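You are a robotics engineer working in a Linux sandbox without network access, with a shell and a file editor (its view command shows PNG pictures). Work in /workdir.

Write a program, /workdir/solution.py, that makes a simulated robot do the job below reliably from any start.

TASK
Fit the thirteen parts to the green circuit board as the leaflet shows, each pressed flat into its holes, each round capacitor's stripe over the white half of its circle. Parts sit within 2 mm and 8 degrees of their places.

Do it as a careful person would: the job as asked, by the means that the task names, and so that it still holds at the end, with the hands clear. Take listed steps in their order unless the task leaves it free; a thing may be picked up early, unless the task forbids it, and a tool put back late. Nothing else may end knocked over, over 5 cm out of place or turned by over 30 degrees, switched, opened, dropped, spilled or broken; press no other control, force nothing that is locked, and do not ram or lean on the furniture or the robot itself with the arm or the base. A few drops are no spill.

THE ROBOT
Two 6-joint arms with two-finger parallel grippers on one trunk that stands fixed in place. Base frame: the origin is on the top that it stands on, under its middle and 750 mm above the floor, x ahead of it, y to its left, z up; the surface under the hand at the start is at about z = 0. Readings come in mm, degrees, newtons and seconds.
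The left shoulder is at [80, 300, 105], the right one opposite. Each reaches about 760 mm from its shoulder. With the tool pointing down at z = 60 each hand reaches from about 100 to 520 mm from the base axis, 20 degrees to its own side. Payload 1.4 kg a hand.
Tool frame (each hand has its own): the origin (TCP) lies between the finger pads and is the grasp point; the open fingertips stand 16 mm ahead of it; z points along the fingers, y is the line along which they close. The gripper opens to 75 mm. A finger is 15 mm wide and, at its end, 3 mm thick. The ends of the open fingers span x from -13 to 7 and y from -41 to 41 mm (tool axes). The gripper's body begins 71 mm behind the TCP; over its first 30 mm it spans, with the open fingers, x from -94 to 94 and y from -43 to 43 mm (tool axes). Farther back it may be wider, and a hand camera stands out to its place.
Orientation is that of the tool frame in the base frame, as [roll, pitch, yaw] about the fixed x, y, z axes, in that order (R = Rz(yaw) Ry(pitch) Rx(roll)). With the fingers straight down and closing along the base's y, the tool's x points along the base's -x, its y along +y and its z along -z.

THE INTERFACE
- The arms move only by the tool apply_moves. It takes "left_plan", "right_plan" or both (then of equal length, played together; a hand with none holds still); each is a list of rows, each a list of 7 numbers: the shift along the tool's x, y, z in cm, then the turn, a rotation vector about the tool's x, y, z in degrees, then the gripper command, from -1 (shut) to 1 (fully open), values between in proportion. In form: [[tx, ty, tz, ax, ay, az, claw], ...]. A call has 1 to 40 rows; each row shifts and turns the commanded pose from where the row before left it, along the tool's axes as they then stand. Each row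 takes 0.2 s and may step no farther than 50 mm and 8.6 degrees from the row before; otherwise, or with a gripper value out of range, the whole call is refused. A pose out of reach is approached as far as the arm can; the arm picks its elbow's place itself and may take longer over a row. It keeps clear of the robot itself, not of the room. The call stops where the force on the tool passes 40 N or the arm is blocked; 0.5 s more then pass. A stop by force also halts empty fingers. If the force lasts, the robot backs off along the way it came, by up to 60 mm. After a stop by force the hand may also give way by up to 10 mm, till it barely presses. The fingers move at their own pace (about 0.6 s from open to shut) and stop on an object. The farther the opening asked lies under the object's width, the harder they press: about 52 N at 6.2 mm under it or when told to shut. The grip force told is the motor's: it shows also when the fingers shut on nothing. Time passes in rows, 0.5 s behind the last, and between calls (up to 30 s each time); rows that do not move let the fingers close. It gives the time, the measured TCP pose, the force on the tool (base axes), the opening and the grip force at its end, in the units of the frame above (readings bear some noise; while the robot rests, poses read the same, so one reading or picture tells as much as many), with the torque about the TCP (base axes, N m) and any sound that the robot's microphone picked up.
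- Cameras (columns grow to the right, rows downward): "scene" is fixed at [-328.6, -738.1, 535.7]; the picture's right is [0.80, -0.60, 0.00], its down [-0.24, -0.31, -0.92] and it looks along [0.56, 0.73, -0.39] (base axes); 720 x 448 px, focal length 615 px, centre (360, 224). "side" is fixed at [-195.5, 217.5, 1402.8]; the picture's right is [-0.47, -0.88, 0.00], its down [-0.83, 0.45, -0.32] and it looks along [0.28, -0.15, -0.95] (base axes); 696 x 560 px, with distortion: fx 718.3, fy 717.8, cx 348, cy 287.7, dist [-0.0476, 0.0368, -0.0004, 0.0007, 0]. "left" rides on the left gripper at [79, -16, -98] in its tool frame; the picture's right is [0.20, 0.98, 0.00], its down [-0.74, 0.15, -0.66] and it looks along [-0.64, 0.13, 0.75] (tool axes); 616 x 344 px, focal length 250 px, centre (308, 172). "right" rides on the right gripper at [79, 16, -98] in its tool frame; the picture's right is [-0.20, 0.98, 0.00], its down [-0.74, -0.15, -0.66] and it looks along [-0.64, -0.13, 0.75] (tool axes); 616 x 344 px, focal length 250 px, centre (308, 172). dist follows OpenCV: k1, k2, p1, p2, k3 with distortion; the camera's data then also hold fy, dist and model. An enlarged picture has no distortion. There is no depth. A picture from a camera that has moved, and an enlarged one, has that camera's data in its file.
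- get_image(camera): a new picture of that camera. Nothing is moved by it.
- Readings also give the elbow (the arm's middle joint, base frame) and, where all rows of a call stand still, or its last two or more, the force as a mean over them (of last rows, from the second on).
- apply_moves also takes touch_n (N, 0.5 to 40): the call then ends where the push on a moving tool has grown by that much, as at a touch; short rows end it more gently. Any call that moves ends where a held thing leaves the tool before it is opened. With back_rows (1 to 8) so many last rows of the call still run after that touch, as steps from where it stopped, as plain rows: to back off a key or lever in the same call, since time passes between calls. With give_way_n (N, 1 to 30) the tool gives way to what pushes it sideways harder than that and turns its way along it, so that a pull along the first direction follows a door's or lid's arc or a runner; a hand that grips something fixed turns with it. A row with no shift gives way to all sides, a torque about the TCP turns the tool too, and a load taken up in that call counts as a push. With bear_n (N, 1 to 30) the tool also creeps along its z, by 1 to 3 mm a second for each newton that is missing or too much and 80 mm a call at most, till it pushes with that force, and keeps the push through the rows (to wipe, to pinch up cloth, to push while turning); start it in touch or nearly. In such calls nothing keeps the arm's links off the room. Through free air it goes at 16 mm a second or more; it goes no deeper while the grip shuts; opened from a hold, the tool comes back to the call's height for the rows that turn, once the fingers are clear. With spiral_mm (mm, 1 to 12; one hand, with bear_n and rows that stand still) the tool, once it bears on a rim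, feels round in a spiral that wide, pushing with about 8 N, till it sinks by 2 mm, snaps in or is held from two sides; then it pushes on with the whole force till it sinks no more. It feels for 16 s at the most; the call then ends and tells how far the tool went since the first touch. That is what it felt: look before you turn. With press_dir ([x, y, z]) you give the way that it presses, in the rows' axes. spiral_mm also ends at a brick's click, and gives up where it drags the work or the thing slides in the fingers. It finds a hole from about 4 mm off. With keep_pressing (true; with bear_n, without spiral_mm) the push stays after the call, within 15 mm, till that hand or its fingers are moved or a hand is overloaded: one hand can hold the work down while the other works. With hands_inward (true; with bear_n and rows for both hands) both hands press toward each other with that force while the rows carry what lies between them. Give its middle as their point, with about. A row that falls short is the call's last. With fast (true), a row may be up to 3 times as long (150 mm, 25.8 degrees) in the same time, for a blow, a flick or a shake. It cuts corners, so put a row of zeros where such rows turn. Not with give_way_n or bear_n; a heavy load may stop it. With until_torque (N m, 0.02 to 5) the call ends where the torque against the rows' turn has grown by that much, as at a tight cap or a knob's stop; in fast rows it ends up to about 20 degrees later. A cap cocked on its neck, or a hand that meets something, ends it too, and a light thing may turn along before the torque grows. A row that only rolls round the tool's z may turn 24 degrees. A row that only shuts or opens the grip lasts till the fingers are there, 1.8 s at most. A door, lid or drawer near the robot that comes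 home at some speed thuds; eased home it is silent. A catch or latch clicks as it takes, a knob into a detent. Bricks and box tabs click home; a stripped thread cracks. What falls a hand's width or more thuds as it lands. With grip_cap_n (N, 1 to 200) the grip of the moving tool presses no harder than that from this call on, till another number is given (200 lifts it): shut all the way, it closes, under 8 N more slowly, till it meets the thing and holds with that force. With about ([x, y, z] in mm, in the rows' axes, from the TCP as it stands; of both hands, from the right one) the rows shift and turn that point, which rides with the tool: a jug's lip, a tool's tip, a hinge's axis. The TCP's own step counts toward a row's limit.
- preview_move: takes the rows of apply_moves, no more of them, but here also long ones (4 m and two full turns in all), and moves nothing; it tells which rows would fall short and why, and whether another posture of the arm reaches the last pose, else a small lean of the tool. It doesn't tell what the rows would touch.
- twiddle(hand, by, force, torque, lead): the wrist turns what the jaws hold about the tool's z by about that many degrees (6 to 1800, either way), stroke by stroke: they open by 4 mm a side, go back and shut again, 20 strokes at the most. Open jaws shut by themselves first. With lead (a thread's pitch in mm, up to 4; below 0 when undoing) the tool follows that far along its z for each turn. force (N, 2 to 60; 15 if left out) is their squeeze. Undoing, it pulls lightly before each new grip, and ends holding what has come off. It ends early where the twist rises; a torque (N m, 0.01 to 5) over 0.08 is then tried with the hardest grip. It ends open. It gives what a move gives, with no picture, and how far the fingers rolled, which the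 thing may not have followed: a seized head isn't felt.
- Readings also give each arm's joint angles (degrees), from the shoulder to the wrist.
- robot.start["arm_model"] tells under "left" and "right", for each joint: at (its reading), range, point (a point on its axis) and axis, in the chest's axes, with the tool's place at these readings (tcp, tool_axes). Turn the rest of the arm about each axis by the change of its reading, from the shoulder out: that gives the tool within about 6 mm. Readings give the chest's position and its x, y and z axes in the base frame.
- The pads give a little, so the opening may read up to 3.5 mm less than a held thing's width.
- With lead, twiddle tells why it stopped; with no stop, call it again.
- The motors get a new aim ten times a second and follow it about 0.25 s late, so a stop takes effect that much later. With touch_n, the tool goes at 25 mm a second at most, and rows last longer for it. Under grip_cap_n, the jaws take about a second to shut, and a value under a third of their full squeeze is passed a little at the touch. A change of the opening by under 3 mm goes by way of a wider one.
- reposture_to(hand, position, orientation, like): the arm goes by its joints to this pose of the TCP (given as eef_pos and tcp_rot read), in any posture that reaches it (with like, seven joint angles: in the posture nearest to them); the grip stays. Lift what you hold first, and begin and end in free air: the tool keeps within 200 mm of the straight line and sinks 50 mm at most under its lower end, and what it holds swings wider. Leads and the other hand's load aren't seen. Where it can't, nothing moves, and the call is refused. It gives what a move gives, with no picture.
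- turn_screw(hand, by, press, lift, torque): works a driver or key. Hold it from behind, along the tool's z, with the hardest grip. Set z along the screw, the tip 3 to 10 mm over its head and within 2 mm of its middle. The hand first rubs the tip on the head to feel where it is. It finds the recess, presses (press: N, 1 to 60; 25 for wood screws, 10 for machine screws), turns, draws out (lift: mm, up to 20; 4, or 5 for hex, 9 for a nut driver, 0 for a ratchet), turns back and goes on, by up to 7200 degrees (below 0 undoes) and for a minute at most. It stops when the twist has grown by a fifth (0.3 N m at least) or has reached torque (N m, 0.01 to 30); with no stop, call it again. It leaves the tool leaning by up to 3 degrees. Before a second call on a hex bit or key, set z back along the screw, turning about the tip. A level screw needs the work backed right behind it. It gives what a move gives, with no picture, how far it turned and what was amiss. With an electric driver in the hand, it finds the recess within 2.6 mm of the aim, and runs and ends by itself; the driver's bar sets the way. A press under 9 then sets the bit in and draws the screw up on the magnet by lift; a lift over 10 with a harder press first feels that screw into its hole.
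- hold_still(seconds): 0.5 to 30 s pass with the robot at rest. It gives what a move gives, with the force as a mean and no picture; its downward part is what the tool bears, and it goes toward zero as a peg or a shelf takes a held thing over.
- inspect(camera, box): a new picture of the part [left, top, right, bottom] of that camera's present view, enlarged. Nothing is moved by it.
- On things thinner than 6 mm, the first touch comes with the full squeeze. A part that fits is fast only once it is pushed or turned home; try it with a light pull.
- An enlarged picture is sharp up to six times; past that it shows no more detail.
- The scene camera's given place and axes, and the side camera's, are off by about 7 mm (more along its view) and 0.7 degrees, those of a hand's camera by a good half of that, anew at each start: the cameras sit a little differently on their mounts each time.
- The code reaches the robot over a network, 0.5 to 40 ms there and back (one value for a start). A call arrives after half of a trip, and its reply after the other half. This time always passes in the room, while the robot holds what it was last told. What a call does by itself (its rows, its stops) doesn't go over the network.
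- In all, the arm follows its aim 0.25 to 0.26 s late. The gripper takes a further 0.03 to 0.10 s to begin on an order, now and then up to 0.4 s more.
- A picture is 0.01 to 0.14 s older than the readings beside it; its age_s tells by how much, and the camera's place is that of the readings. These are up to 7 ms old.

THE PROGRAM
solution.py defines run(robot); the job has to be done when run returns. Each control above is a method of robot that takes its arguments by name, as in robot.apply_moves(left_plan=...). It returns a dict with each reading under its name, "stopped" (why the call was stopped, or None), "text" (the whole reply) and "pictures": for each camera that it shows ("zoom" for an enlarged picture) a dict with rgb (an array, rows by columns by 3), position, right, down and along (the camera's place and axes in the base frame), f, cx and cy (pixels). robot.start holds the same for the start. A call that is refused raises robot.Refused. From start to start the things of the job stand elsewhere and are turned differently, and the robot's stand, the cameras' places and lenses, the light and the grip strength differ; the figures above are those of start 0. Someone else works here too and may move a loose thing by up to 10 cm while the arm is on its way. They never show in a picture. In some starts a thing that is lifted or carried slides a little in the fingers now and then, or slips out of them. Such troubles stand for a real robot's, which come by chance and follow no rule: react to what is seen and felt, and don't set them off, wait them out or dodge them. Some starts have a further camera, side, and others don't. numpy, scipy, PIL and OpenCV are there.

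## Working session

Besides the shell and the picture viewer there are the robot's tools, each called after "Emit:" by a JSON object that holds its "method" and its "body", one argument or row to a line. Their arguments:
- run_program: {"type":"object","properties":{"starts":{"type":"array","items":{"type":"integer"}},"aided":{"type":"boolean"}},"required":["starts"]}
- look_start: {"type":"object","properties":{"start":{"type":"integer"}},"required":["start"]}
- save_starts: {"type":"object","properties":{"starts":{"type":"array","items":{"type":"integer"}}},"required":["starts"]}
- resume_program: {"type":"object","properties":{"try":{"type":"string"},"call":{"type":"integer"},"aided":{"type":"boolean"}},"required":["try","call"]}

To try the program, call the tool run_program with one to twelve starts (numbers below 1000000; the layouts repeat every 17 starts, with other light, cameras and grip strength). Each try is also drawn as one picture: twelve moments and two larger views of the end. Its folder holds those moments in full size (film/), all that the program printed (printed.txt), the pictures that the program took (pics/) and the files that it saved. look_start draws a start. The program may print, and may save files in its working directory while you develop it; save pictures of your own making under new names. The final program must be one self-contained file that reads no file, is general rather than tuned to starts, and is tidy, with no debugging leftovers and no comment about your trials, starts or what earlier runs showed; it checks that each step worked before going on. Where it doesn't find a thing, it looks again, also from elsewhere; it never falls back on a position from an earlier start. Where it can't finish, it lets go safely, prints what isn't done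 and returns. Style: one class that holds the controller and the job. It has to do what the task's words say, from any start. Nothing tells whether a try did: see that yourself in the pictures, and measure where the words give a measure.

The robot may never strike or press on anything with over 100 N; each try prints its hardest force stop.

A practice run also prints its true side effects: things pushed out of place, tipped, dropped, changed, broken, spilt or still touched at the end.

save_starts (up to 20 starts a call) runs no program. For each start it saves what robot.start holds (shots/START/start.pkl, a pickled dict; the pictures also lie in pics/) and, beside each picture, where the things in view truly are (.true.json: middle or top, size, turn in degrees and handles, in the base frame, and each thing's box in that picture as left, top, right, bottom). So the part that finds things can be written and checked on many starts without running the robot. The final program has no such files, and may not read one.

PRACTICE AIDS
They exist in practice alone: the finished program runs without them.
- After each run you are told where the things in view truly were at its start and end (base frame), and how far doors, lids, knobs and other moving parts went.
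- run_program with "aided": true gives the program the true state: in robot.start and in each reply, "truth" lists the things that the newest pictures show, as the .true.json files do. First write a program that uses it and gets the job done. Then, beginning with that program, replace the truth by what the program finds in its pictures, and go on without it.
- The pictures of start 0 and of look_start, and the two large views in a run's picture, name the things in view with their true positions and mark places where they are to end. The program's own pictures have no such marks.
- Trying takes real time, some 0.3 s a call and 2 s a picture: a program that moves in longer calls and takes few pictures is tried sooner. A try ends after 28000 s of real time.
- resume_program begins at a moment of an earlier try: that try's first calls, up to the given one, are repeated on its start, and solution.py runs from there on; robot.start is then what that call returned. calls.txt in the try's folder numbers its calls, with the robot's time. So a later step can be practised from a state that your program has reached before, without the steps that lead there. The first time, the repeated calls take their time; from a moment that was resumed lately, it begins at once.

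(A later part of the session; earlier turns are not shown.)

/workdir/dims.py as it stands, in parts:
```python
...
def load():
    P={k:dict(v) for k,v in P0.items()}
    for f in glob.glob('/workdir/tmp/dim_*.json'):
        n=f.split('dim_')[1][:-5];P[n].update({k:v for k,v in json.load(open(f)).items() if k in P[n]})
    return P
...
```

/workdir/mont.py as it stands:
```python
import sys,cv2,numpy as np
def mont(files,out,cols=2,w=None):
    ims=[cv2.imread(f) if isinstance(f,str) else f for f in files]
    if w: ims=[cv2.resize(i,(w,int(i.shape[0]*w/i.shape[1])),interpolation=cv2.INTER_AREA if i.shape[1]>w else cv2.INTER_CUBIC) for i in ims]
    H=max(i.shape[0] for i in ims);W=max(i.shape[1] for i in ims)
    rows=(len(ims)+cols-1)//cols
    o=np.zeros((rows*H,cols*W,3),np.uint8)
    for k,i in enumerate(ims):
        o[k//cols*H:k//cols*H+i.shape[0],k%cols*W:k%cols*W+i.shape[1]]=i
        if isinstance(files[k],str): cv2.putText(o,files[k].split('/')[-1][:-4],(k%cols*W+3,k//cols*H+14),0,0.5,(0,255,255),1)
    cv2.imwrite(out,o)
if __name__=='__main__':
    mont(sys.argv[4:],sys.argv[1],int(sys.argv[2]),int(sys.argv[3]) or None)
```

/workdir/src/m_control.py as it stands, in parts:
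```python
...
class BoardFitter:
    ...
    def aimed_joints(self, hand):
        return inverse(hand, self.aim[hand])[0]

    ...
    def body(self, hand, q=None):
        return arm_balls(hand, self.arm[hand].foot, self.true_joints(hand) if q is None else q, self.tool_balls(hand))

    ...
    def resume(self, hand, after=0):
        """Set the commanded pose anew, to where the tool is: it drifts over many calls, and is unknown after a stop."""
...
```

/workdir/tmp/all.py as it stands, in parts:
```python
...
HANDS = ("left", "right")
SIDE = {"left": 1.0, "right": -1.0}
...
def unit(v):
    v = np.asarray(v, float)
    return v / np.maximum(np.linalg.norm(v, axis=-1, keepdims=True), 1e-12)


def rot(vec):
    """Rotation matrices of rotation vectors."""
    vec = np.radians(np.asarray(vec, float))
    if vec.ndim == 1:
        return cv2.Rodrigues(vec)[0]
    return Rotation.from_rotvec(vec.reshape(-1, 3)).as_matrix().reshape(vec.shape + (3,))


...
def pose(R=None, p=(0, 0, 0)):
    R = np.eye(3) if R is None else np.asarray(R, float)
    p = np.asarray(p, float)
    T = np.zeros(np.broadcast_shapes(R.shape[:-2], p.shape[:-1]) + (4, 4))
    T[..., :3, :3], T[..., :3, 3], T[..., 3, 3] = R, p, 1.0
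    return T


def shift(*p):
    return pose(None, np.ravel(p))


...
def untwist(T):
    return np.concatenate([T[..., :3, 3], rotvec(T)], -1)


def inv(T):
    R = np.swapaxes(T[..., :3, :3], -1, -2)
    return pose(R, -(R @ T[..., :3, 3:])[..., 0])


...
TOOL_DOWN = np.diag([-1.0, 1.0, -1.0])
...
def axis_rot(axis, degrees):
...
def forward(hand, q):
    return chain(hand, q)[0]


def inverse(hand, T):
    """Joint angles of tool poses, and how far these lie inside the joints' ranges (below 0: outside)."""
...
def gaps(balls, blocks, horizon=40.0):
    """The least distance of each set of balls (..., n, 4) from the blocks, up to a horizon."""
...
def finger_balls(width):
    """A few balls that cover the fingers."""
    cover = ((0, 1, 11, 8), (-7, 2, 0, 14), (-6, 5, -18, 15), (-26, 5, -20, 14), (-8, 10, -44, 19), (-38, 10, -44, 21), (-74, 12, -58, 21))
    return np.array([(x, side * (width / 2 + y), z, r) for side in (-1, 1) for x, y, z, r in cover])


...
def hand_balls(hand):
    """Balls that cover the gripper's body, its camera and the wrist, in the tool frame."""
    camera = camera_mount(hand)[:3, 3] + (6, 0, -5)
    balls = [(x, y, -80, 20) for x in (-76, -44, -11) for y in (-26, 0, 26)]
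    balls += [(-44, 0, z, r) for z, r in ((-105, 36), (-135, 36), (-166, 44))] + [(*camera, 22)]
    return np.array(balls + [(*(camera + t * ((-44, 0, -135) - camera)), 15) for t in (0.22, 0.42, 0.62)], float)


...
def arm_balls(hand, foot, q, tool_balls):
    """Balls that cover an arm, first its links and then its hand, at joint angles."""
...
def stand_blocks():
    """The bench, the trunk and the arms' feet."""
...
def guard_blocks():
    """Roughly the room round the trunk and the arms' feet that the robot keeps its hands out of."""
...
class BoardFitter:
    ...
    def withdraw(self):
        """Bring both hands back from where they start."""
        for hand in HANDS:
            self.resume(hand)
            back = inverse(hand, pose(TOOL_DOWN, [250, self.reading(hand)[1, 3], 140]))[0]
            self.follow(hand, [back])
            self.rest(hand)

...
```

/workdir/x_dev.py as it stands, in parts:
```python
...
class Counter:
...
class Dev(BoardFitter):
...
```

```bash
cd /workdir && cat src/g_space.py; sed -n 1,200p src/a_geom.py | grep -n "^def \|^[A-Z_]* =" 
```

```text
# ---------------------------------------------------------------- room for the arms

def block(frame, x, y, z, is_round=False):
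    """An obstacle: a box, or a cylinder along z, over spans in a frame."""
    points = corners(x, y, z)
    return Record(pose=frame @ shift(points.mean(0)), half=np.ptp(points, axis=0) / 2, round=is_round)


def gaps(balls, blocks, horizon=40.0):
    """The least distance of each set of balls (..., n, 4) from the blocks, up to a horizon."""
    flat = balls.reshape(-1, 4).astype(np.float32)
    least = np.full(len(flat), horizon, np.float32)
    for b in blocks:
        centre, reach = b.pose[:3, 3].astype(np.float32), (np.abs(b.pose[:3, :3]) @ b.half + horizon).astype(np.float32)
        k = np.flatnonzero(np.abs(flat[:, 2] - centre[2]) - flat[:, 3] < reach[2])
        for axis in (1, 0):
            k = k[np.abs(flat[k, axis] - centre[axis]) - flat[k, 3] < reach[axis]]
        local = np.abs((flat[k, :3] - centre) @ b.pose[:3, :3].astype(np.float32))
        if b.round:
            local[:, 0], local[:, 1] = np.hypot(local[:, 0], local[:, 1]), -1e3
        out = local - b.half
        outside = np.linalg.norm(np.maximum(out, 0), axis=1) + np.minimum(out.max(1), 0)
        least[k] = np.minimum(least[k], outside - flat[k, 3])
    return least.reshape(balls.shape[:-1]).min(-1)


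def place_balls(T, balls):
    centres = carry(T, balls[:, :3])
    return np.concatenate([centres, np.broadcast_to(balls[:, 3:], centres.shape[:-1] + (1,))], -1)


def ball_gaps(one, two):
    """The least distance between two sets of balls."""
    a, b = one.astype(np.float32), two.astype(np.float32)
    apart = a[..., :3] @ np.swapaxes(-2 * b[..., :3], -1, -2)
    apart += (a[..., :3] ** 2).sum(-1)[..., :, None]
    apart += (b[..., :3] ** 2).sum(-1)[..., None, :]
    np.sqrt(np.abs(apart, out=apart), out=apart)
    apart -= b[..., None, :, 3]
    return (apart.min(-1) - a[..., 3]).min(-1)


@lru_cache(maxsize=None)
def finger_skin(width):
    """Points all over the fingers, densest at their tips, as balls without size."""
    rows = []
    for z in (16, 13, 10, 6.5, 3, -1, -6, -12, -18, -24, -31, -38, -45, -52):
        low, high, inner, outer = (np.interp(-z, -FINGER[:, 0], FINGER[:, k]) for k in range(1, 5))
        for x in np.linspace(low, high, int((high - low) / (4 + 0.2 * (16 - z))) + 2):
            rows += [(x, side * (width / 2 + y), z, 0.0) for side in (-1, 1) for y in (inner, outer)]
    return np.array(rows)


def finger_balls(width):
    """A few balls that cover the fingers."""
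    cover = ((0, 1, 11, 8), (-7, 2, 0, 14), (-6, 5, -18, 15), (-26, 5, -20, 14), (-8, 10, -44, 19), (-38, 10, -44, 21), (-74, 12, -58, 21))
    return np.array([(x, side * (width / 2 + y), z, r) for side in (-1, 1) for x, y, z, r in cover])


@lru_cache(maxsize=None)
def hand_balls(hand):
    """Balls that cover the gripper's body, its camera and the wrist, in the tool frame."""
    camera = camera_mount(hand)[:3, 3] + (6, 0, -5)
    balls = [(x, y, -80, 20) for x in (-76, -44, -11) for y in (-26, 0, 26)]
    balls += [(-44, 0, z, r) for z, r in ((-105, 36), (-135, 36), (-166, 44))] + [(*camera, 22)]
    return np.array(balls + [(*(camera + t * ((-44, 0, -135) - camera)), 15) for t in (0.22, 0.42, 0.62)], float)


UPPER_BALLS = ((0.35, 46), (0.6, 44), (0.8, 48))
FORE_BALLS = ((0, 0, 58), (32, 34, 58), (72, 58, 56), (125, 60, 46), (170, 60, 44), (210, 60, 42), (245, 60, 46))
WRIST_BALLS = ((-38, 22, 46), (0, 62, 42))
LINKS = len(UPPER_BALLS + FORE_BALLS + WRIST_BALLS)


def arm_balls(hand, foot, q, tool_balls):
    """Balls that cover an arm, first its links and then its hand, at joint angles."""
    T, points, axes = chain(hand, q)
    shoulder, elbow, pitch, wrist = (points[..., k, :] for k in (1, 2, 3, 4))
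    fore = axis_rot(2, -SIDE[hand] * q[..., 0]) @ axis_rot(1, q[..., 1] + q[..., 2] - 90)
    links = [(shoulder + t * (elbow - shoulder), r) for t, r in UPPER_BALLS]
    links += [(elbow + along * fore[..., 0] + up * fore[..., 2], r) for along, up, r in FORE_BALLS]
    links += [(wrist + along * unit(wrist - pitch) + up * SIDE[hand] * axes[..., 4, :], r) for along, up, r in WRIST_BALLS]
    centres = carry(foot, np.stack([centre for centre, _ in links], -2))
    radii = np.broadcast_to([[r] for _, r in links], centres.shape[:-1] + (1,))
    return np.concatenate([np.concatenate([centres, radii], -1), place_balls(foot @ T, tool_balls)], -2)


def stand_blocks():
    """The bench, the trunk and the arms' feet."""
    blocks = [block(np.eye(4), 2000, 2000, (-200, 0)), block(np.eye(4), 54, 54, (0, 55), True),
              block(shift(7, 0, 80) @ turn(0, -26, 0), 35, 35, (-40, 700), True)]
    for hand in HANDS:
        foot = shift(BASE_X, SIDE[hand] * BASE_Y, 0)
        blocks += [block(foot, 44, 104, (0, 5)), block(foot, 48, 48, (0, 140), True)]
    return blocks


def guard_blocks():
    """Roughly the room round the trunk and the arms' feet that the robot keeps its hands out of."""
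    blocks = [block(shift(-13, 0, 0), 68, 68, (0, 72), True)]
    for hand in HANDS:
        foot = shift(BASE_X, SIDE[hand] * BASE_Y, 0)
        blocks += [block(foot, 40, 119, (0, 57)), block(foot, 76, 76, (0, 130), True)]
    return blocks


def joint_path(hand, corners_q, pace=1.0):
    """Joint angles along straight joint moves, in steps that fit a row."""
    path = []
    for a, b in zip(corners_q, corners_q[1:]):
        T = forward(hand, np.linspace(a, b, 13))
        strides = np.maximum(distance(T[:-1], T[1:]) / 42, angle_between(T[:-1], T[1:]) / 7.5)
        path.append(np.linspace(a, b, int(12 * strides.max() / pace) + 2)[1:])
    return np.concatenate(path)
12:HANDS = ("left", "right")
13:SIDE = {"left": 1.0, "right": -1.0}
14:OTHER = {"left": "right", "right": "left"}
15:UP = np.array([0.0, 0.0, 1.0])
20:def unit(v):
25:def rot(vec):
33:def rotvec(R):
39:def pose(R=None, p=(0, 0, 0)):
47:def shift(*p):
51:def turn(*vec):
55:def twist(x):
61:def untwist(T):
65:def inv(T):
70:def carry(T, points):
75:def angle_between(A, B):
80:def distance(A, B):
84:def blend(A, B, t):
90:def batches(rows, size):
94:def wrap(degrees):
102:WRIST_TO_TCP = np.array([44.0, 0.0, 166.3])
103:JOINT_LOW = np.array([-148.0, -88.0, 2.0, -88.0, 2.0, -118.0])
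104:JOINT_HIGH = np.array([173.0, 118.0, 175.0, 88.0, 178.0, 118.0])
105:JOINT_COLUMNS = [0, 1, 3, 4, 5, 6]
106:TOOL_AXES = np.array([[0.0, 0.0, 1.0], [0.0, 1.0, 0.0], [-1.0, 0.0, 0.0]])
107:TOOL_DOWN = np.diag([-1.0, 1.0, -1.0])
108:STIFFNESS = np.array([1.3, 1.3, 1.3, 0.17, 0.17, 0.17])
111:def axis_rot(axis, degrees):
120:def chain(hand, q):
140:def forward(hand, q):
144:def inverse(hand, T):
166:def gravity_torque(hand, q):
178:def push_leads(hand, q, point, force):
184:def camera_mount(hand):
```

```bash
cd /workdir && cat x_prev.py; cat t_body5.py; ls t_body* x_*; python3 -c "
import pickle;d=pickle.load(open('tmp/body.pkl','rb'));print(type(d),len(d));print(d[0] if isinstance(d,list) else [type(x) for x in d])"; sed -n 98,190p src/a_geom.py
```

```text
import re
def run(robot):
    c=Dev(Counter(robot));rng=np.random.default_rng(int(robot.start['left_eef_pos'][0]*10))
    for h in HANDS:c.resume(h)
    c.withdraw();out=[]
    for h in HANDS:
        s=SIDE[h];mid=np.array([20.,5,95,75,90,0]);c.travel(h,mid) if 0 else None
        n=20000;R=rot(rng.normal(size=(n,3))*(25,25,0)*rng.choice([.3,1,2],(n,1)))@axis_rot(2,rng.uniform(0,360,n))@TOOL_DOWN
        P=rng.uniform((-60,-200,10),(200,450,120),(n,3));P[::4,2]+=rng.uniform(0,250,len(P[::4]));P[:,1]*=s
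        q,room=inverse(h,pose(R,P));q=q[room>5][:330]
        for goal in q:
            T=forward(h,goal);away=shift(rng.uniform(120,220),s*rng.uniform(-40,100)*(1 if s*T[1,3]<200 else -1),rng.uniform(0,60))@T;a,room=inverse(h,away)
            if room<5:a=np.array([10.,0,105,70,goal[4],goal[5]])
            qs=np.r_[np.linspace(c.aimed_joints(h),a,5)[1:],np.linspace(a,goal,37)[1:]]
            Pp=np.concatenate([[c.aim[h]],forward(h,qs)]);steps=untwist(inv(Pp[:-1])@Pp[1:])/[10,10,10,1,1,1]
            try:r=robot.preview_move(**{h+'_plan':[row+[0.] for row in steps.tolist()]})
            except robot.Refused as e:say(e);continue
            out.append((h,qs,r['text']))
    pickle.dump(out,open('prev.pkl','wb'))
from dev import *
from scipy.optimize import least_squares
free,hit=pickle.load(open('tmp/body.pkl','rb'))
qf=np.array([q for h,q in free]);qh=np.array([q for h,q,_ in hit]);qb=np.array([q for h,_,q in hit])
Tf=forward('left',qf);b=carry(Tf,[[-44,0,-80]])[:,0];near=np.minimum(np.hypot(b[:,0]-60,b[:,1]-300)-60,np.hypot(b[:,0],b[:,1]))<160
rng=np.random.default_rng(0);k=rng.choice(np.flatnonzero(near),1200,replace=False)
q=np.r_[qh,qb,qf[k]];y=np.r_[-np.ones(len(qh)),np.ones(len(qb)+len(k))]
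balls=arm_balls('left',np.eye(4),q,np.r_[finger_balls(37),hand_balls('left')] if sys.argv[1]=='a' else np.r_[finger_balls(37),hand_balls('left'),[(x,y,-56,16) for x in(-76,-38,0) for y in(-48,48)]])
def G(x):
    bl=[[block(shift(60,s*300,0),x[0],x[1],(0,x[2])) for s in(1,-1)],[block(shift(60,s*300,0),x[3],x[3],(0,x[4]),True) for s in(1,-1)],[block(shift(x[5],0,0),x[6],x[6],(0,x[7]),True)],[block(shift(x[8],0,80)@turn(0,x[9],0),x[10],x[10],(0,600),True)]]
    return np.stack([gaps(balls[:,3:],b,80.) for b in bl]+[ball_gaps(balls[:,:3],balls[:,LINKS:])+x[11]],1).astype(float)
x0=np.array([40,120,60,70,160,-10,65,90,0,-22,35,10.]);x=x0
def res(x,sc):return np.r_[np.sqrt(np.log1p(np.logaddexp(0,-y*G(x).min(1)/sc))*np.where(y<0,2,1)+1e-9),.02*(x-x0)]
for sc in(8,3):x=least_squares(lambda d,sc:res(x+d,sc),np.zeros(len(x)),jac=lambda d,sc:np.array([res(x+d+e,sc)-res(x+d-e,sc) for e in np.eye(len(x))*.3]).T/.6,args=(sc,),max_nfev=14).x+x
g=G(x);m=g.min(1);print((res(x,3)**2).sum(),x.round(),'hit',np.percentile(m[y<0],[5,50,80,90,95,99]),'free',np.percentile(m[y>0],[.5,1,5,10]),np.bincount(g[y<0].argmin(1)))
for j in range(5):
    kk=(g.argmin(1)==j);print(j,np.percentile(m[kk&(y<0)],[10,50,90,97]))
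t=arm_balls('left',np.eye(4),np.array([[59.22,-23.31,147.38,56.29,90.06,81.18],[45,-23.31,147.38,56.29,90.06,81.18],[70,-22.34,150.36,49.38,99.67,-99.84],REST]),np.r_[finger_balls(37),hand_balls('left')]);balls=t;print(G(x))
t_body.py
t_body2.py
t_body3.py
t_body4.py
t_body5.py
x_cal.py
x_dev.py
x_dock.py
x_ins.py
x_prev.py
x_stair.py
x_stiff.py
<class 'tuple'> 2
[<class 'list'>, <class 'list'>]
# ---------------------------------------------------------------- the arms

BASE_X, BASE_Y, SHOULDER_X, SHOULDER_Z = 60.0, 300.0, 20.0, 105.0
UPPER_ARM, FOREARM, WRIST = 264.0, (245.0, 60.0), 74.0
WRIST_TO_TCP = np.array([44.0, 0.0, 166.3])
JOINT_LOW = np.array([-148.0, -88.0, 2.0, -88.0, 2.0, -118.0])
JOINT_HIGH = np.array([173.0, 118.0, 175.0, 88.0, 178.0, 118.0])
JOINT_COLUMNS = [0, 1, 3, 4, 5, 6]
TOOL_AXES = np.array([[0.0, 0.0, 1.0], [0.0, 1.0, 0.0], [-1.0, 0.0, 0.0]])
TOOL_DOWN = np.diag([-1.0, 1.0, -1.0])
STIFFNESS = np.array([1.3, 1.3, 1.3, 0.17, 0.17, 0.17])


def axis_rot(axis, degrees):
    a = np.radians(degrees)
    c, s = np.cos(a), np.sin(a)
    i, j = (axis + 1) % 3, (axis + 2) % 3
    R = np.zeros(np.shape(a) + (3, 3))
    R[..., axis, axis], R[..., i, i], R[..., j, j], R[..., j, i], R[..., i, j] = 1.0, c, c, s, -s
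    return R


def chain(hand, q):
    """Tool pose, a point on each joint's axis, and the axes, at the joint angles q."""
    q = np.asarray(q, float)
    s = SIDE[hand]
    R0 = axis_rot(2, -s * q[..., 0])
    R1 = R0 @ axis_rot(1, q[..., 1])
    R2 = R0 @ axis_rot(1, q[..., 1] + q[..., 2] - 90)
    R3 = R0 @ axis_rot(1, q[..., 1] + q[..., 2] + q[..., 3] - 90)
    R4 = R3 @ axis_rot(2, s * (q[..., 4] - 90))
    R5 = R4 @ axis_rot(0, -s * q[..., 5]) @ TOOL_AXES
    base = np.broadcast_to([BASE_X, s * BASE_Y, SHOULDER_Z], R0.shape[:-1])
    shoulder = base + SHOULDER_X * R0[..., 0]
    elbow = shoulder + UPPER_ARM * R1[..., 2]
    pitch = elbow + FOREARM[0] * R2[..., 0] + FOREARM[1] * R2[..., 2]
    wrist = pitch + WRIST * R3[..., 0]
    points = np.stack([base, shoulder, elbow, pitch, wrist, wrist], -2)
    axes = np.stack([-s * R0[..., 2], R0[..., 1], R0[..., 1], R0[..., 1], s * R3[..., 2], -s * R4[..., 0]], -2)
    return pose(R5, wrist + R5 @ WRIST_TO_TCP), points, axes


def forward(hand, q):
    return chain(hand, q)[0]


def inverse(hand, T):
    """Joint angles of tool poses, and how far these lie inside the joints' ranges (below 0: outside)."""
    s = SIDE[hand]
    R = T[..., :3, :3]
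    wrist = T[..., :3, 3] - R @ WRIST_TO_TCP - [BASE_X, s * BASE_Y, SHOULDER_Z]
    yaw = np.degrees(np.arctan2(wrist[..., 1], wrist[..., 0]))
    local = axis_rot(2, -yaw) @ R @ TOOL_AXES.T
    swing = np.degrees(np.arcsin(np.clip(local[..., 1, 0], -1, 1)))
    pitch = 70 + wrap(np.degrees(np.arctan2(-local[..., 2, 0], local[..., 0, 0])) - 70)
    roll = np.degrees(np.arctan2(-local[..., 1, 2], local[..., 1, 1]))
    out = np.hypot(wrist[..., 0], wrist[..., 1]) - SHOULDER_X - WRIST * np.cos(np.radians(pitch))
    rise = wrist[..., 2] + WRIST * np.sin(np.radians(pitch))
    fore = np.hypot(*FOREARM)
    cosine = (out ** 2 + rise ** 2 - UPPER_ARM ** 2 - fore ** 2) / (2 * UPPER_ARM * fore)
    bend = np.arccos(np.clip(cosine, -1, 1))
    lean = np.degrees(np.arctan2(out, rise) - np.arctan2(fore * np.sin(bend), UPPER_ARM + fore * np.cos(bend)))
    elbow = np.degrees(bend + np.arctan2(FOREARM[1], FOREARM[0]))
    q = np.stack([-s * yaw, lean, elbow, pitch + 90 - lean - elbow, 90 + s * swing, -s * roll], -1)
    room = np.minimum(q - JOINT_LOW, JOINT_HIGH - q).min(-1)
    return q, np.minimum(room, np.where(np.abs(cosine) < 1, np.degrees(bend) - 12, -1e3 * np.abs(cosine)))


def gravity_torque(hand, q):
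    """Rough torque (N m) of the arm's own weight about each joint."""
    T, points, axes = chain(hand, q)
    grip = carry(T, [[-40, 0, -85]])[..., 0, :]
    centres = [(points[..., k, :] + points[..., k + 1, :]) / 2 for k in (1, 2, 3)] + [points[..., 5, :], grip]
    torque = np.zeros(np.shape(q))
    for last, (mass, centre) in enumerate(zip((1.2, 0.9, 0.45, 0.4, 0.6), centres), 2):
        lever = np.cross(centre[..., None, :] - points, -UP)
        torque[..., :last] += 9.81e-3 * mass * (lever * axes).sum(-1)[..., :last]
    return torque


def push_leads(hand, q, point, force):
    """How far the soft joints' commands must lead for a point of the tool frame to push with a force."""
    T, points, axes = chain(hand, q)
    return np.cross(axes, carry(T, [point]) - points) @ force / 1000 / STIFFNESS


def camera_mount(hand):
    """The hand camera's designed pose in the tool frame."""
    s = SIDE[hand]
    right = unit([0.2030 * s, 0.9792, 0.0])
    along = unit([-0.6429, 0.1333 * s, 0.7543])
    along = unit(along - right * (along @ right))
    return pose(np.stack([right, np.cross(along, right), along], 1), [79.0, -16.0 * s, -98.0])
```

```bash
cd /workdir && cut -c1-230 runs/025_start39/log.txt | grep -v "fit \[" | grep -v examine | head -150
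```

```text
[141 142s cpu 6] ========= varistor
[141 142s cpu 6] survey None
[194 209s cpu 7] scanned 16
  trail call 360 right [-1.35 -3.04 -1.42 -3.52  1.82 -0.38] q [-23.52  14.47  97.22  63.76  81.    86.83]
  trail call 363 right [ 0.99 -1.81 -0.14 -3.01 -4.   -2.12] q [-38.64  24.53  94.91  78.03  44.5  105.73]
  trail call 366 right [-2.12 -0.95 -1.79 -0.54  3.64  2.41] q [-12.39   9.46 101.59  63.07  93.43  95.78]
  trail call 375 right [ 0.42 -2.04  0.95 20.09  0.99 -3.08] q [  3.5  -14.63 143.12  17.15 120.64 102.92]
  !! call 378 apply_moves stopped: stopped in row 8 (right hand): the force on the tool passed its limit at 48 N (the readings are from after the stop); the commanded pose is now the measured one | time_s: 428.4 ; left_eef_pos: [1
  ?? call 379 ['stops so far: 1, the hardest at 48 N']
  ?? call 380 ['stops so far: 1, the hardest at 48 N']
  trail call 380 right [ 0.24 -2.69  3.28 16.22  0.54 -3.63] q [  3.32 -15.28 145.45  13.28 120.2  102.36]
  ?? call 381 ['stops so far: 1, the hardest at 48 N']
  ?? call 383 ['stops so far: 1, the hardest at 48 N']
  ?? call 386 ['stops so far: 1, the hardest at 48 N']
  !! call 389 apply_moves stopped: stopped in row 3 (right hand): the force on the tool passed its limit at 40 N (the readings are from after the stop); the commanded pose is now the measured one | time_s: 442.7 ; left_eef_pos: [1
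  ?? call 390 ['stops so far: 2, the hardest at 48 N']
  ?? call 391 ['stops so far: 2, the hardest at 48 N']
  ?? call 392 ['stops so far: 2, the hardest at 48 N']
  ?? call 394 ['stops so far: 2, the hardest at 48 N']
  trail call 394 right [ 2.14 -1.92 -0.32 -5.62 -5.6  -2.75] q [ 20.59  16.27 105.86  62.41 119.04 -77.16]
  ?? call 397 ['stops so far: 2, the hardest at 48 N']
  ?? call 400 ['stops so far: 2, the hardest at 48 N']
  ?? call 403 ['stops so far: 2, the hardest at 48 N']
  ?? call 406 ['stops so far: 2, the hardest at 48 N']
  ?? call 408 ['stops so far: 2, the hardest at 48 N']
  trail call 408 left [ 1.29  1.42 -4.15  2.54  0.95 -0.86] q [-81.89  57.63  37.31  62.68  51.67  49.37]
  ?? call 411 ['stops so far: 2, the hardest at 48 N']
  trail call 411 left [ 0.36  0.91 -4.01  1.62 -2.06 -1.28] q [-53.2   55.47  28.53  82.82 129.06 111.42]
[412 468s cpu 52] surveyed, lacking ['black heat sink'] oddments 7
[412 468s cpu 52] FAILED varistor
[412 468s cpu 52] ========= coil
[412 468s cpu 52] drag left cost 3.1 from [ 208. -171.    8.] step [  5. -30.   0.] dip 0.0 lean 6
  ?? call 414 ['stops so far: 2, the hardest at 48 N']
  ?? call 415 ['stops so far: 2, the hardest at 48 N']
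  trail call 415 left [ 0.65 -2.88  1.56 -1.85  1.3   0.92] q [  78.72   40.88   67.81   69.92   93.69 -101.84]
  ?? call 416 ['stops so far: 2, the hardest at 48 N']
  trail call 416 left [ 1.21 -2.77  3.27 -1.68  0.98 -0.19] q [  78.02   40.99   67.43   70.09   93.67 -101.95]
  ?? call 417 ['stops so far: 2, the hardest at 48 N']
       land [-10.8   -4.81  -6.43   0.27  -0.24   1.22] room -3 F [0.3, -5.0, 2.7]
  ?? call 418 ['stops so far: 2, the hardest at 48 N']
  trail call 418 left [ 0.53 -3.21  3.94 -2.42 -0.48 -1.07] q [  77.93   40.56   68.1    69.34   94.28 -101.69]
  TROUBLE Trouble the left fingers did not get to their place @ ['advance', 'take', 'drag', 'drag', 'dock', 'dock']
  ?? call 419 ['stops so far: 2, the hardest at 48 N']
  trail call 419 left [ 0.65  0.12  3.47 -1.88 -0.07  0.32] q [  78.44   39.     61.83   77.16   94.18 -101.98]
   plan right cost 4.1 at [ 208. -171.    8.] up [ 0.93 -0.36 -0.  ] tip [-3.9  1.5 -0.3] lean 20 open 27
[419 488s cpu 55] pick
  ?? call 420 ['stops so far: 2, the hardest at 48 N']
  ?? call 422 ['stops so far: 2, the hardest at 48 N']
  ?? call 424 ['stops so far: 2, the hardest at 48 N']
  ?? call 426 ['stops so far: 2, the hardest at 48 N']
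  ?? call 427 ['stops so far: 2, the hardest at 48 N']
       land [ 1.33 -0.11  0.55 -0.13  0.35 -0.14] room -7 F [-1.4, 0.5, 3.8]
  ?? call 428 ['stops so far: 2, the hardest at 48 N']
     grasp opening 11.8 of 13.2 force 57
  ?? call 429 ['stops so far: 2, the hardest at 48 N']
[430 508s cpu 56] put_down right
  ?? call 431 ['stops so far: 2, the hardest at 48 N']
  ?? call 433 ['stops so far: 2, the hardest at 48 N']
  ?? call 434 ['stops so far: 2, the hardest at 48 N']
  ?? call 435 ['stops so far: 2, the hardest at 48 N']
  ?? call 436 ['stops so far: 2, the hardest at 48 N']
  ?? call 437 ['stops so far: 2, the hardest at 48 N']
  ?? call 439 ['stops so far: 2, the hardest at 48 N']
  ?? call 442 ['stops so far: 2, the hardest at 48 N']
   plan left cost 2.4 at [136.  20.   7.] up [ 0.98 -0.19 -0.01] tip [-4.4  0.8  3.7] lean 9 open 27
[443 526s cpu 57] pick
  ?? call 445 ['stops so far: 2, the hardest at 48 N']
  ?? call 447 ['stops so far: 2, the hardest at 48 N']
  ?? call 449 ['stops so far: 2, the hardest at 48 N']
  ?? call 450 ['stops so far: 2, the hardest at 48 N']
       land [-0.29  1.07  1.37 -0.27  0.2   0.22] room -2 F [-0.1, -0.1, 2.4]
  ?? call 451 ['stops so far: 2, the hardest at 48 N']
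  ?? call 452 ['stops so far: 2, the hardest at 48 N']
       land [-0.14  0.66  1.08 -0.09  0.22 -0.21] room -2 F [-0.9, -1.8, 2.1]
  ?? call 453 ['stops so far: 2, the hardest at 48 N']
     grasp opening 11.8 of 13.2 force 57
  ?? call 454 ['stops so far: 2, the hardest at 48 N']
[455 545s cpu 57] hand_over left cost 2.6 taken tip [-1.  -3.7 12.2] z [-0.04 -0.17 -0.98]
  ?? call 457 ['stops so far: 2, the hardest at 48 N']
  ?? call 460 ['stops so far: 2, the hardest at 48 N']
  ?? call 462 ['stops so far: 2, the hardest at 48 N']
  ?? call 464 ['stops so far: 2, the hardest at 48 N']
  ?? call 465 ['stops so far: 2, the hardest at 48 N']
       land [ 0.12  0.13  1.06 -0.12  0.12  0.01] room -5 F [-1.7, 0.6, 1.5]
  ?? call 466 ['stops so far: 2, the hardest at 48 N']
     grasp opening 11.8 of 13.2 force 57
  ?? call 467 ['stops so far: 2, the hardest at 48 N']
  ?? call 468 ['stops so far: 2, the hardest at 48 N']
  ?? call 469 ['stops so far: 2, the hardest at 48 N']
[470 564s cpu 57] present right
  ?? call 471 ['stops so far: 2, the hardest at 48 N']
  ?? call 473 ['stops so far: 2, the hardest at 48 N']
  ?? call 474 ['stops so far: 2, the hardest at 48 N']
  ?? call 476 ['stops so far: 2, the hardest at 48 N']
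  ?? call 479 ['stops so far: 2, the hardest at 48 N']
     roll #480 [0.01 0.21 0.03] sup 0.76 col 0.77 slides [-0.    0.   -0.21  0.13]
    PRESENTED turn [  -1.93   -0.44 -179.65]
[480 577s cpu 58] insert right tip [ 0.9  3.7 11.5] z [ 0.02  0.16 -0.99]
  ?? call 482 ['stops so far: 2, the hardest at 48 N']
  ?? call 484 ['stops so far: 2, the hardest at 48 N']
  ?? call 486 ['stops so far: 2, the hardest at 48 N']
  ?? call 488 ['stops so far: 2, the hardest at 48 N']
  ?? call 489 ['stops so far: 2, the hardest at 48 N']
  ?? call 490 ['stops so far: 2, the hardest at 48 N']
  ?? call 491 ['stops so far: 2, the hardest at 48 N']
  ?? call 492 ['stops so far: 2, the hardest at 48 N']
  ?? call 493 ['stops so far: 2, the hardest at 48 N']
  ?? call 494 ['stops so far: 2, the hardest at 48 N']
  ?? call 495 ['stops so far: 2, the hardest at 48 N']
  ?? call 496 ['stops so far: 2, the hardest at 48 N']
  ?? call 497 ['stops so far: 2, the hardest at 48 N']
  ?? call 498 ['stops so far: 2, the hardest at 48 N']
  ?? call 499 ['stops so far: 2, the hardest at 48 N']
    line_up 6 bias [ 0.15 -0.18 -0.21 -0.07  0.31  0.15]
  ?? call 500 ['stops so far: 2, the hardest at 48 N']
  ?? call 501 ['heard: snap', 'stops so far: 2, the hardest at 48 N']
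  !! call 501 heard snap
    press 5.0 kin [ 1.07  1.15  1.54 -0.26 -0.13 -0.02] F [0.5, 1.4, 7.0]
  ?? call 502 ['stops so far: 2, the hardest at 48 N']
  trail call 502 right [-0.06 -4.5  -2.99 -0.03  5.4  -0.31] q [ 70.12  36.15  75.8   66.39  94.76 -95.6 ]
    press 14.0 kin [ 0.15  0.02  1.35 -0.22 -0.04  0.24] F [-0.2, -0.7, 16.8]
  ?? call 503 ['stops so far: 2, the hardest at 48 N']
  ?? call 504 ['stops so far: 2, the hardest at 48 N']
  ?? call 505 ['stops so far: 2, the hardest at 48 N']
[505 611s cpu 58] measure
  ?? call 506 ['stops so far: 2, the hardest at 48 N']
  ?? call 508 ['stops so far: 2, the hardest at 48 N']
  ?? call 510 ['stops so far: 2, the hardest at 48 N']
  ?? call 513 ['stops so far: 2, the hardest at 48 N']
   MEASURED coil [ 0.13  0.08  0.12 -0.02  0.11 -0.  ]
[514 624s cpu 58] done coil
[514 624s cpu 58] ========= large capacitor
[514 624s cpu 58] drag left cost 6.4 from [118. 395.  21.] step [ 2. 90.  0.] dip 9.0 lean 5
  ?? preview 515 left hand would fall short: row 15 (row 15: the arm would meet the robot's body; short by 27.0 mm and 7.0 degrees; no clear posture reaches the last pose from here; it do of 17
  TROUBLE NoWay no free way for the left arm @ ['advance', 'take', 'drag', 'drag', 'approach', 'travel']
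   plan left cost 1.6 at [118. 395.  21.] up [-0.   -0.01  1.  ] tip [-0.3  0.2 14. ] lean 10 open 39
[515 624s cpu 59] pick
  ?? preview 516 left hand would fall short: row 16 (row 16: the arm would meet the robot's body; short by 23.0 mm and 6.0 degrees; no clear posture reaches the last pose from here) of 18
  TROUBLE NoWay no free way for the left arm @ ['advance', 'take', 'take', 'pick', 'pick', 'approach', 'travel']
   plan left cost 3.1 at [118. 395.  21.] up [-0.   -0.01  1.  ] tip [ 0.5 -1.5 13.6] lean 10 open 39
[516 624s cpu 59] pick
  ?? preview 517 left hand would fall short: row 14, 15, 17 (row 14: the arm would meet the robot's body; short by 17.0 mm and 4.0 degrees; no clear posture reaches the last pose from her of 17
  ?? preview 518 left hand would fall short: row 14, 15, 17 (row 14: the arm would meet the robot's body; short by 17.0 mm and 4.0 degrees; no clear posture reaches the last pose from her of 17
  ?? preview 519 left hand would fall short: row 14, 15, 17 (row 14: the arm would meet the robot's body; short by 17.0 mm and 4.0 degrees; no clear posture reaches the last pose from her of 17
  TROUBLE NoWay no free way for the left arm @ ['advance', 'take', 'take', 'pick', 'pick', 'approach', 'travel']
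   plan left cost 3.5 at [118. 395.  21.] up [-0.   -0.01  1.  ] tip [-2.1  0.4 16. ] lean 20 open 39
[519 624s cpu 60] pick
  ?? call 521 ['stops so far: 2, the hardest at 48 N']
  ?? call 523 ['stops so far: 2, the hardest at 48 N']
  ?? call 524 ["left hand out of reach, approached as far as the arm can: row 5 (row 5: the arm would meet the robot's body; short by 4.0 mm and 0.0 degrees)", 'stops so far: 2, the hardest at 48 N']
```

```bash
cd /workdir && ls runs/*/prev.pkl; cat t_body.py | head -30; python3 -c "
import pickle;f,h=pickle.load(open('tmp/body.pkl','rb'));print(len(f),len(h))
import glob,collections,re
c=collections.Counter()
for p in glob.glob('runs/*/prev.pkl'):
  for h,qs,t in pickle.load(open(p,'rb')):
    m=re.search(r'\(row \d+: ([^;]*)',t);c[m and m[1]]+=1
print(c)
d=pickle.load(open(glob.glob('runs/*/prev.pkl')[0],'rb'))
for h,qs,t in d[:8]:print(t[:600])
"; cat dev.py; cat build.py; python3 -c "import torch" ; python3 -c "import numba"; python3 -c "import mujoco"
```

```text
runs/019_start0/prev.pkl
runs/019_start4/prev.pkl
from dev import *
import re
free=[];hit=[]
for k in (0,4):
    for h,qs,t in pickle.load(open(f'runs/019_start{k}/prev.pkl','rb')):
        m=re.findall(r'\(row (\d+): ([^;)]*)',t)
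        r=int(m[0][0]) if m else 41
        free+=[(h,q) for q in qs[3:r-1]]
        if m and 'body' in m[0][1] and r>5:hit.append((h,qs[r-1],qs[r-2]))
print(len(free),len(hit))
def balls(h,q):
    b=arm_balls(h,np.eye(4),q,np.r_[finger_balls(37),hand_balls(h)]);b[...,1]*=SIDE[h];return b
F=np.concatenate([balls(h,np.array([q for g,q in free if g==h])) for h in HANDS]);H=np.concatenate([balls(h,np.array([q for g,q,_ in hit if g==h])) for h in HANDS])
pickle.dump((free,hit),open('tmp/body.pkl','wb'))
from scipy.spatial import cKDTree
xs=np.arange(-200,200,5.);ys=np.arange(-200,480,5.);ims=[]
for z in (20,60,100,150,220,300):
    P=np.stack(np.meshgrid(xs,ys,indexing='ij'),-1).reshape(-1,2);P=np.c_[P,np.full(len(P),z)];d=np.full(len(P),1e3)
    for j in range(4,F.shape[1]):d=np.minimum(d,cKDTree(F[:,j,:3]).query(P)[0]-F[0,j,3])
    im=cv2.applyColorMap(np.clip(d*2.5,0,255).astype(np.uint8).reshape(len(xs),len(ys))[::-1,::-1].copy(),cv2.COLORMAP_JET);im=cv2.resize(im,None,fx=4,fy=4)
    for y in(0,100,200,300):
        for x in(-100,0,100):cv2.circle(im,(int((480-y)*.8),int((200-x)*.8)),2,(255,255,255),-1)
    cv2.putText(im,str(z),(5,20),0,.6,(255,255,255));ims.append(im)
cv2.imwrite('tmp/body.png',np.vstack([np.hstack(ims[i:i+2]) for i in(0,2,4)]))
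39230 663
Counter({"the arm would meet the robot's body": 711, None: 574, 'the arm would meet the other arm': 35})
every row is in reach
every row is in reach
every row is in reach
left hand would fall short: row 31, 32, 33, 34, 35, 36, 37, 38, 39, 40 (row 31: the arm would meet the robot's body; short by 5.0 mm and 0.0 degrees; no clear posture reaches the last pose from here)
left hand would fall short: row 26, 27, 28, 29, 30, 31, 32, 33, 34, 35, 36, 37, 38, 39, 40 (row 26: the arm would meet the robot's body; short by 5.0 mm and 1.0 degrees; no clear posture reaches the last pose from here)
every row is in reach
left hand would fall short: row 33, 34, 35, 36, 37, 38, 39, 40 (row 33: the arm would meet the robot's body; short by 3.0 mm and 0.0 degrees; no clear posture reaches the last pose from here; it does with the tool turned by [-14.0, 26.0, -5.0] degrees about the base axes)
left hand would fall short: row 4, 5, 6, 7, 8, 9, 10, 11, 12, 13, 14, 15, 16, 17, 18, 19, 20, 21, 22, 23, 24, 25, 26, 27, 28, 29, 30, 31, 32, 33, 34, 35, 36, 37, 38, 39, 40 (row 4: the arm would meet the robot's body; short by 32.0 mm and 21.0 degrees; no clear posture reaches the last pose from here)
import glob,pickle,sys,os
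_s=''.join(open(_f).read() for _f in sorted(glob.glob('/workdir/src/[a-z]_*.py')));open('/workdir/tmp/all.py','w').write(_s);exec(compile(_s,'/workdir/tmp/all.py','exec'))
np.set_printoptions(precision=2,suppress=True,linewidth=200)
from mont import mont
LONG=dict(trafo='transformer',small='small capacitor',large='large capacitor',silver='silver heat sink',black='black heat sink',film='film capacitor')
def mkview(p,C,doubt=1.5): return Record(rgb=p['rgb'],f=p['f'],centre=np.array([p['cx'],p['cy']])-.5,camera=C,doubt=doubt,screens=[],tones=None)
def overlay(model,T,view,slide=(0,0),S=340,pad=1.08,draw=True):
    ctr=carry(T,[model.middle])[0]+view.camera[:3,:2]@np.array(slide,float);C=view.camera;al=unit(ctr-C[:3,3]);r=unit(np.cross(al,UP+[.01,0,0]));R=np.stack([r,np.cross(al,r),al],1)
    f=S/2/(model.radius*pad)*np.linalg.norm(ctr-C[:3,3]);v=Record(camera=pose(R,C[:3,3]),f=f,centre=np.array([S/2-.5]*2))
    g=np.stack(np.meshgrid(np.arange(S),np.arange(S)),-1);rays=np.dstack([(g-v.centre)/f,np.ones((S,S))])@R.T
    im=sample(view.rgb,project(view,C[:3,3]+rays*100)[0]);im=(255*(im[:,:,::-1]/255.)**.7).astype(np.uint8).copy()
    if draw:
        p,a,w=seen_edges(model,carry(inv(T),[C[:3,3]])[0]);p=carry(T,p)+C[:3,:2]@np.array(slide,float);ok=unscreened(view,p)
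        for u,ww in zip(project(v,p[ok])[0],w[ok]): cv2.circle(im,tuple(np.round(u*16).astype(int).tolist()),11,(0,0,255) if ww>.45 else (255,0,255),-1,cv2.LINE_AA,4)
    return im

def fake(k=0,board_y=None):
    class R: start=pickle.load(open(f'/workdir/shots/{k}/start.pkl','rb'))
    c=BoardFitter(R);c.reply=dict(c.reply)
    for h in HANDS:put(c,h,REST)
    if board_y is not None:c.board=pose(rot([0,0,-90]),[275,board_y,22])
    return c
def put(c,h,q):
    T=forward(h,c.motor_joints(h,q));c.reply[h+'_eef_pos']=T[:3,3];c.reply[h+'_tcp_rot']=Rotation.from_matrix(T[:3,:3]).as_euler('xyz',degrees=True);c.aim[h]=T
import glob,sys
s=''.join(open(f).read() for f in sorted(glob.glob('/workdir/src/[a-z]_*.py')))
for f in sys.argv[1:]: s+='\n\n'+open(f).read()
open('/workdir/solution.py','w').write(s);compile(s,'solution.py','exec');print(s.count('\n'),'lines')Traceback (most recent call last):
  File "<string>", line 1, in <module>
    import torch
ModuleNotFoundError: No module named 'torch'
Traceback (most recent call last):
  File "<string>", line 1, in <module>
    import numba
ModuleNotFoundError: No module named 'numba'
```

```bash
cd /workdir && cat > x_prev2.py <<'E'
import re
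def run(robot):
    c=Dev(Counter(robot));rng=np.random.default_rng(int(robot.start['left_eef_pos'][0]*10+robot.start['right_eef_pos'][1]*1000)%2**31)
    for h in HANDS:c.resume(h)
    c.withdraw();out=[]
    def prev(h,qs,claw):
        Pp=np.concatenate([[c.aim[h]],forward(h,qs)]);steps=untwist(inv(Pp[:-1])@Pp[1:])/[10,10,10,1,1,1]
        try:t=robot.preview_move(**{h+'_plan':[row+[claw] for row in steps.tolist()]})['text']
        except robot.Refused as e:return None,str(e)
        m=re.search(r'\(row (\d+): ([^;)]*)',t);return (int(m[1])-1 if m else None),t
    for h in HANDS:
        s=SIDE[h];n=60000;R=rot(rng.normal(size=(n,3))*(25,25,0)*rng.choice([.3,1,2],(n,1)))@axis_rot(2,rng.uniform(0,360,n))@TOOL_DOWN
        P=rng.uniform((-60,-350,10),(220,520,70),(n,3));P[::3,2]+=rng.uniform(0,200,len(P[::3]));P[:,1]*=s
        q,room=inverse(h,pose(R,P));q=q[room>5]
        g=gaps(arm_balls(h,np.eye(4),q,np.r_[finger_balls(37),hand_balls(h)])[:,3:],guard_blocks()+stand_blocks()[1:]);q=q[(g<5)&(g>-45)][:330]
        for goal in q:
            T=forward(h,goal);a=None
            for _ in range(30):
                d=unit(rng.normal(size=3)+(1.2,0,.6));a,room=inverse(h,shift(d*rng.uniform(60,140))@T)
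                if room>5 and gaps(arm_balls(h,np.eye(4),a,np.r_[finger_balls(37),hand_balls(h)])[3:],guard_blocks()+stand_blocks()[1:])>25:break
            else:continue
            claw=float(rng.choice([-1.,0.,1.]));mid=np.array([np.clip(a[0],-70,70),0,100,70,a[4],a[5]]);lead=np.r_[np.linspace(c.aimed_joints(h),mid,3)[1:],np.linspace(mid,a,4)[1:]]
            qs=np.r_[lead,np.linspace(a,goal,36)[1:]];k,t=prev(h,qs,claw)
            if k is None or k<8:out.append((h,claw,qs,k,t));continue
            qs=np.r_[lead,np.linspace(a,qs[k-3],4)[1:],np.linspace(qs[k-3],qs[k],33)[1:]];k,t=prev(h,qs,claw);out.append((h,claw,qs,k,t))
    pickle.dump(out,open('prev.pkl','wb'))
E
python3 build.py x_dev.py x_prev2.py
```

```text
2753 lines
```

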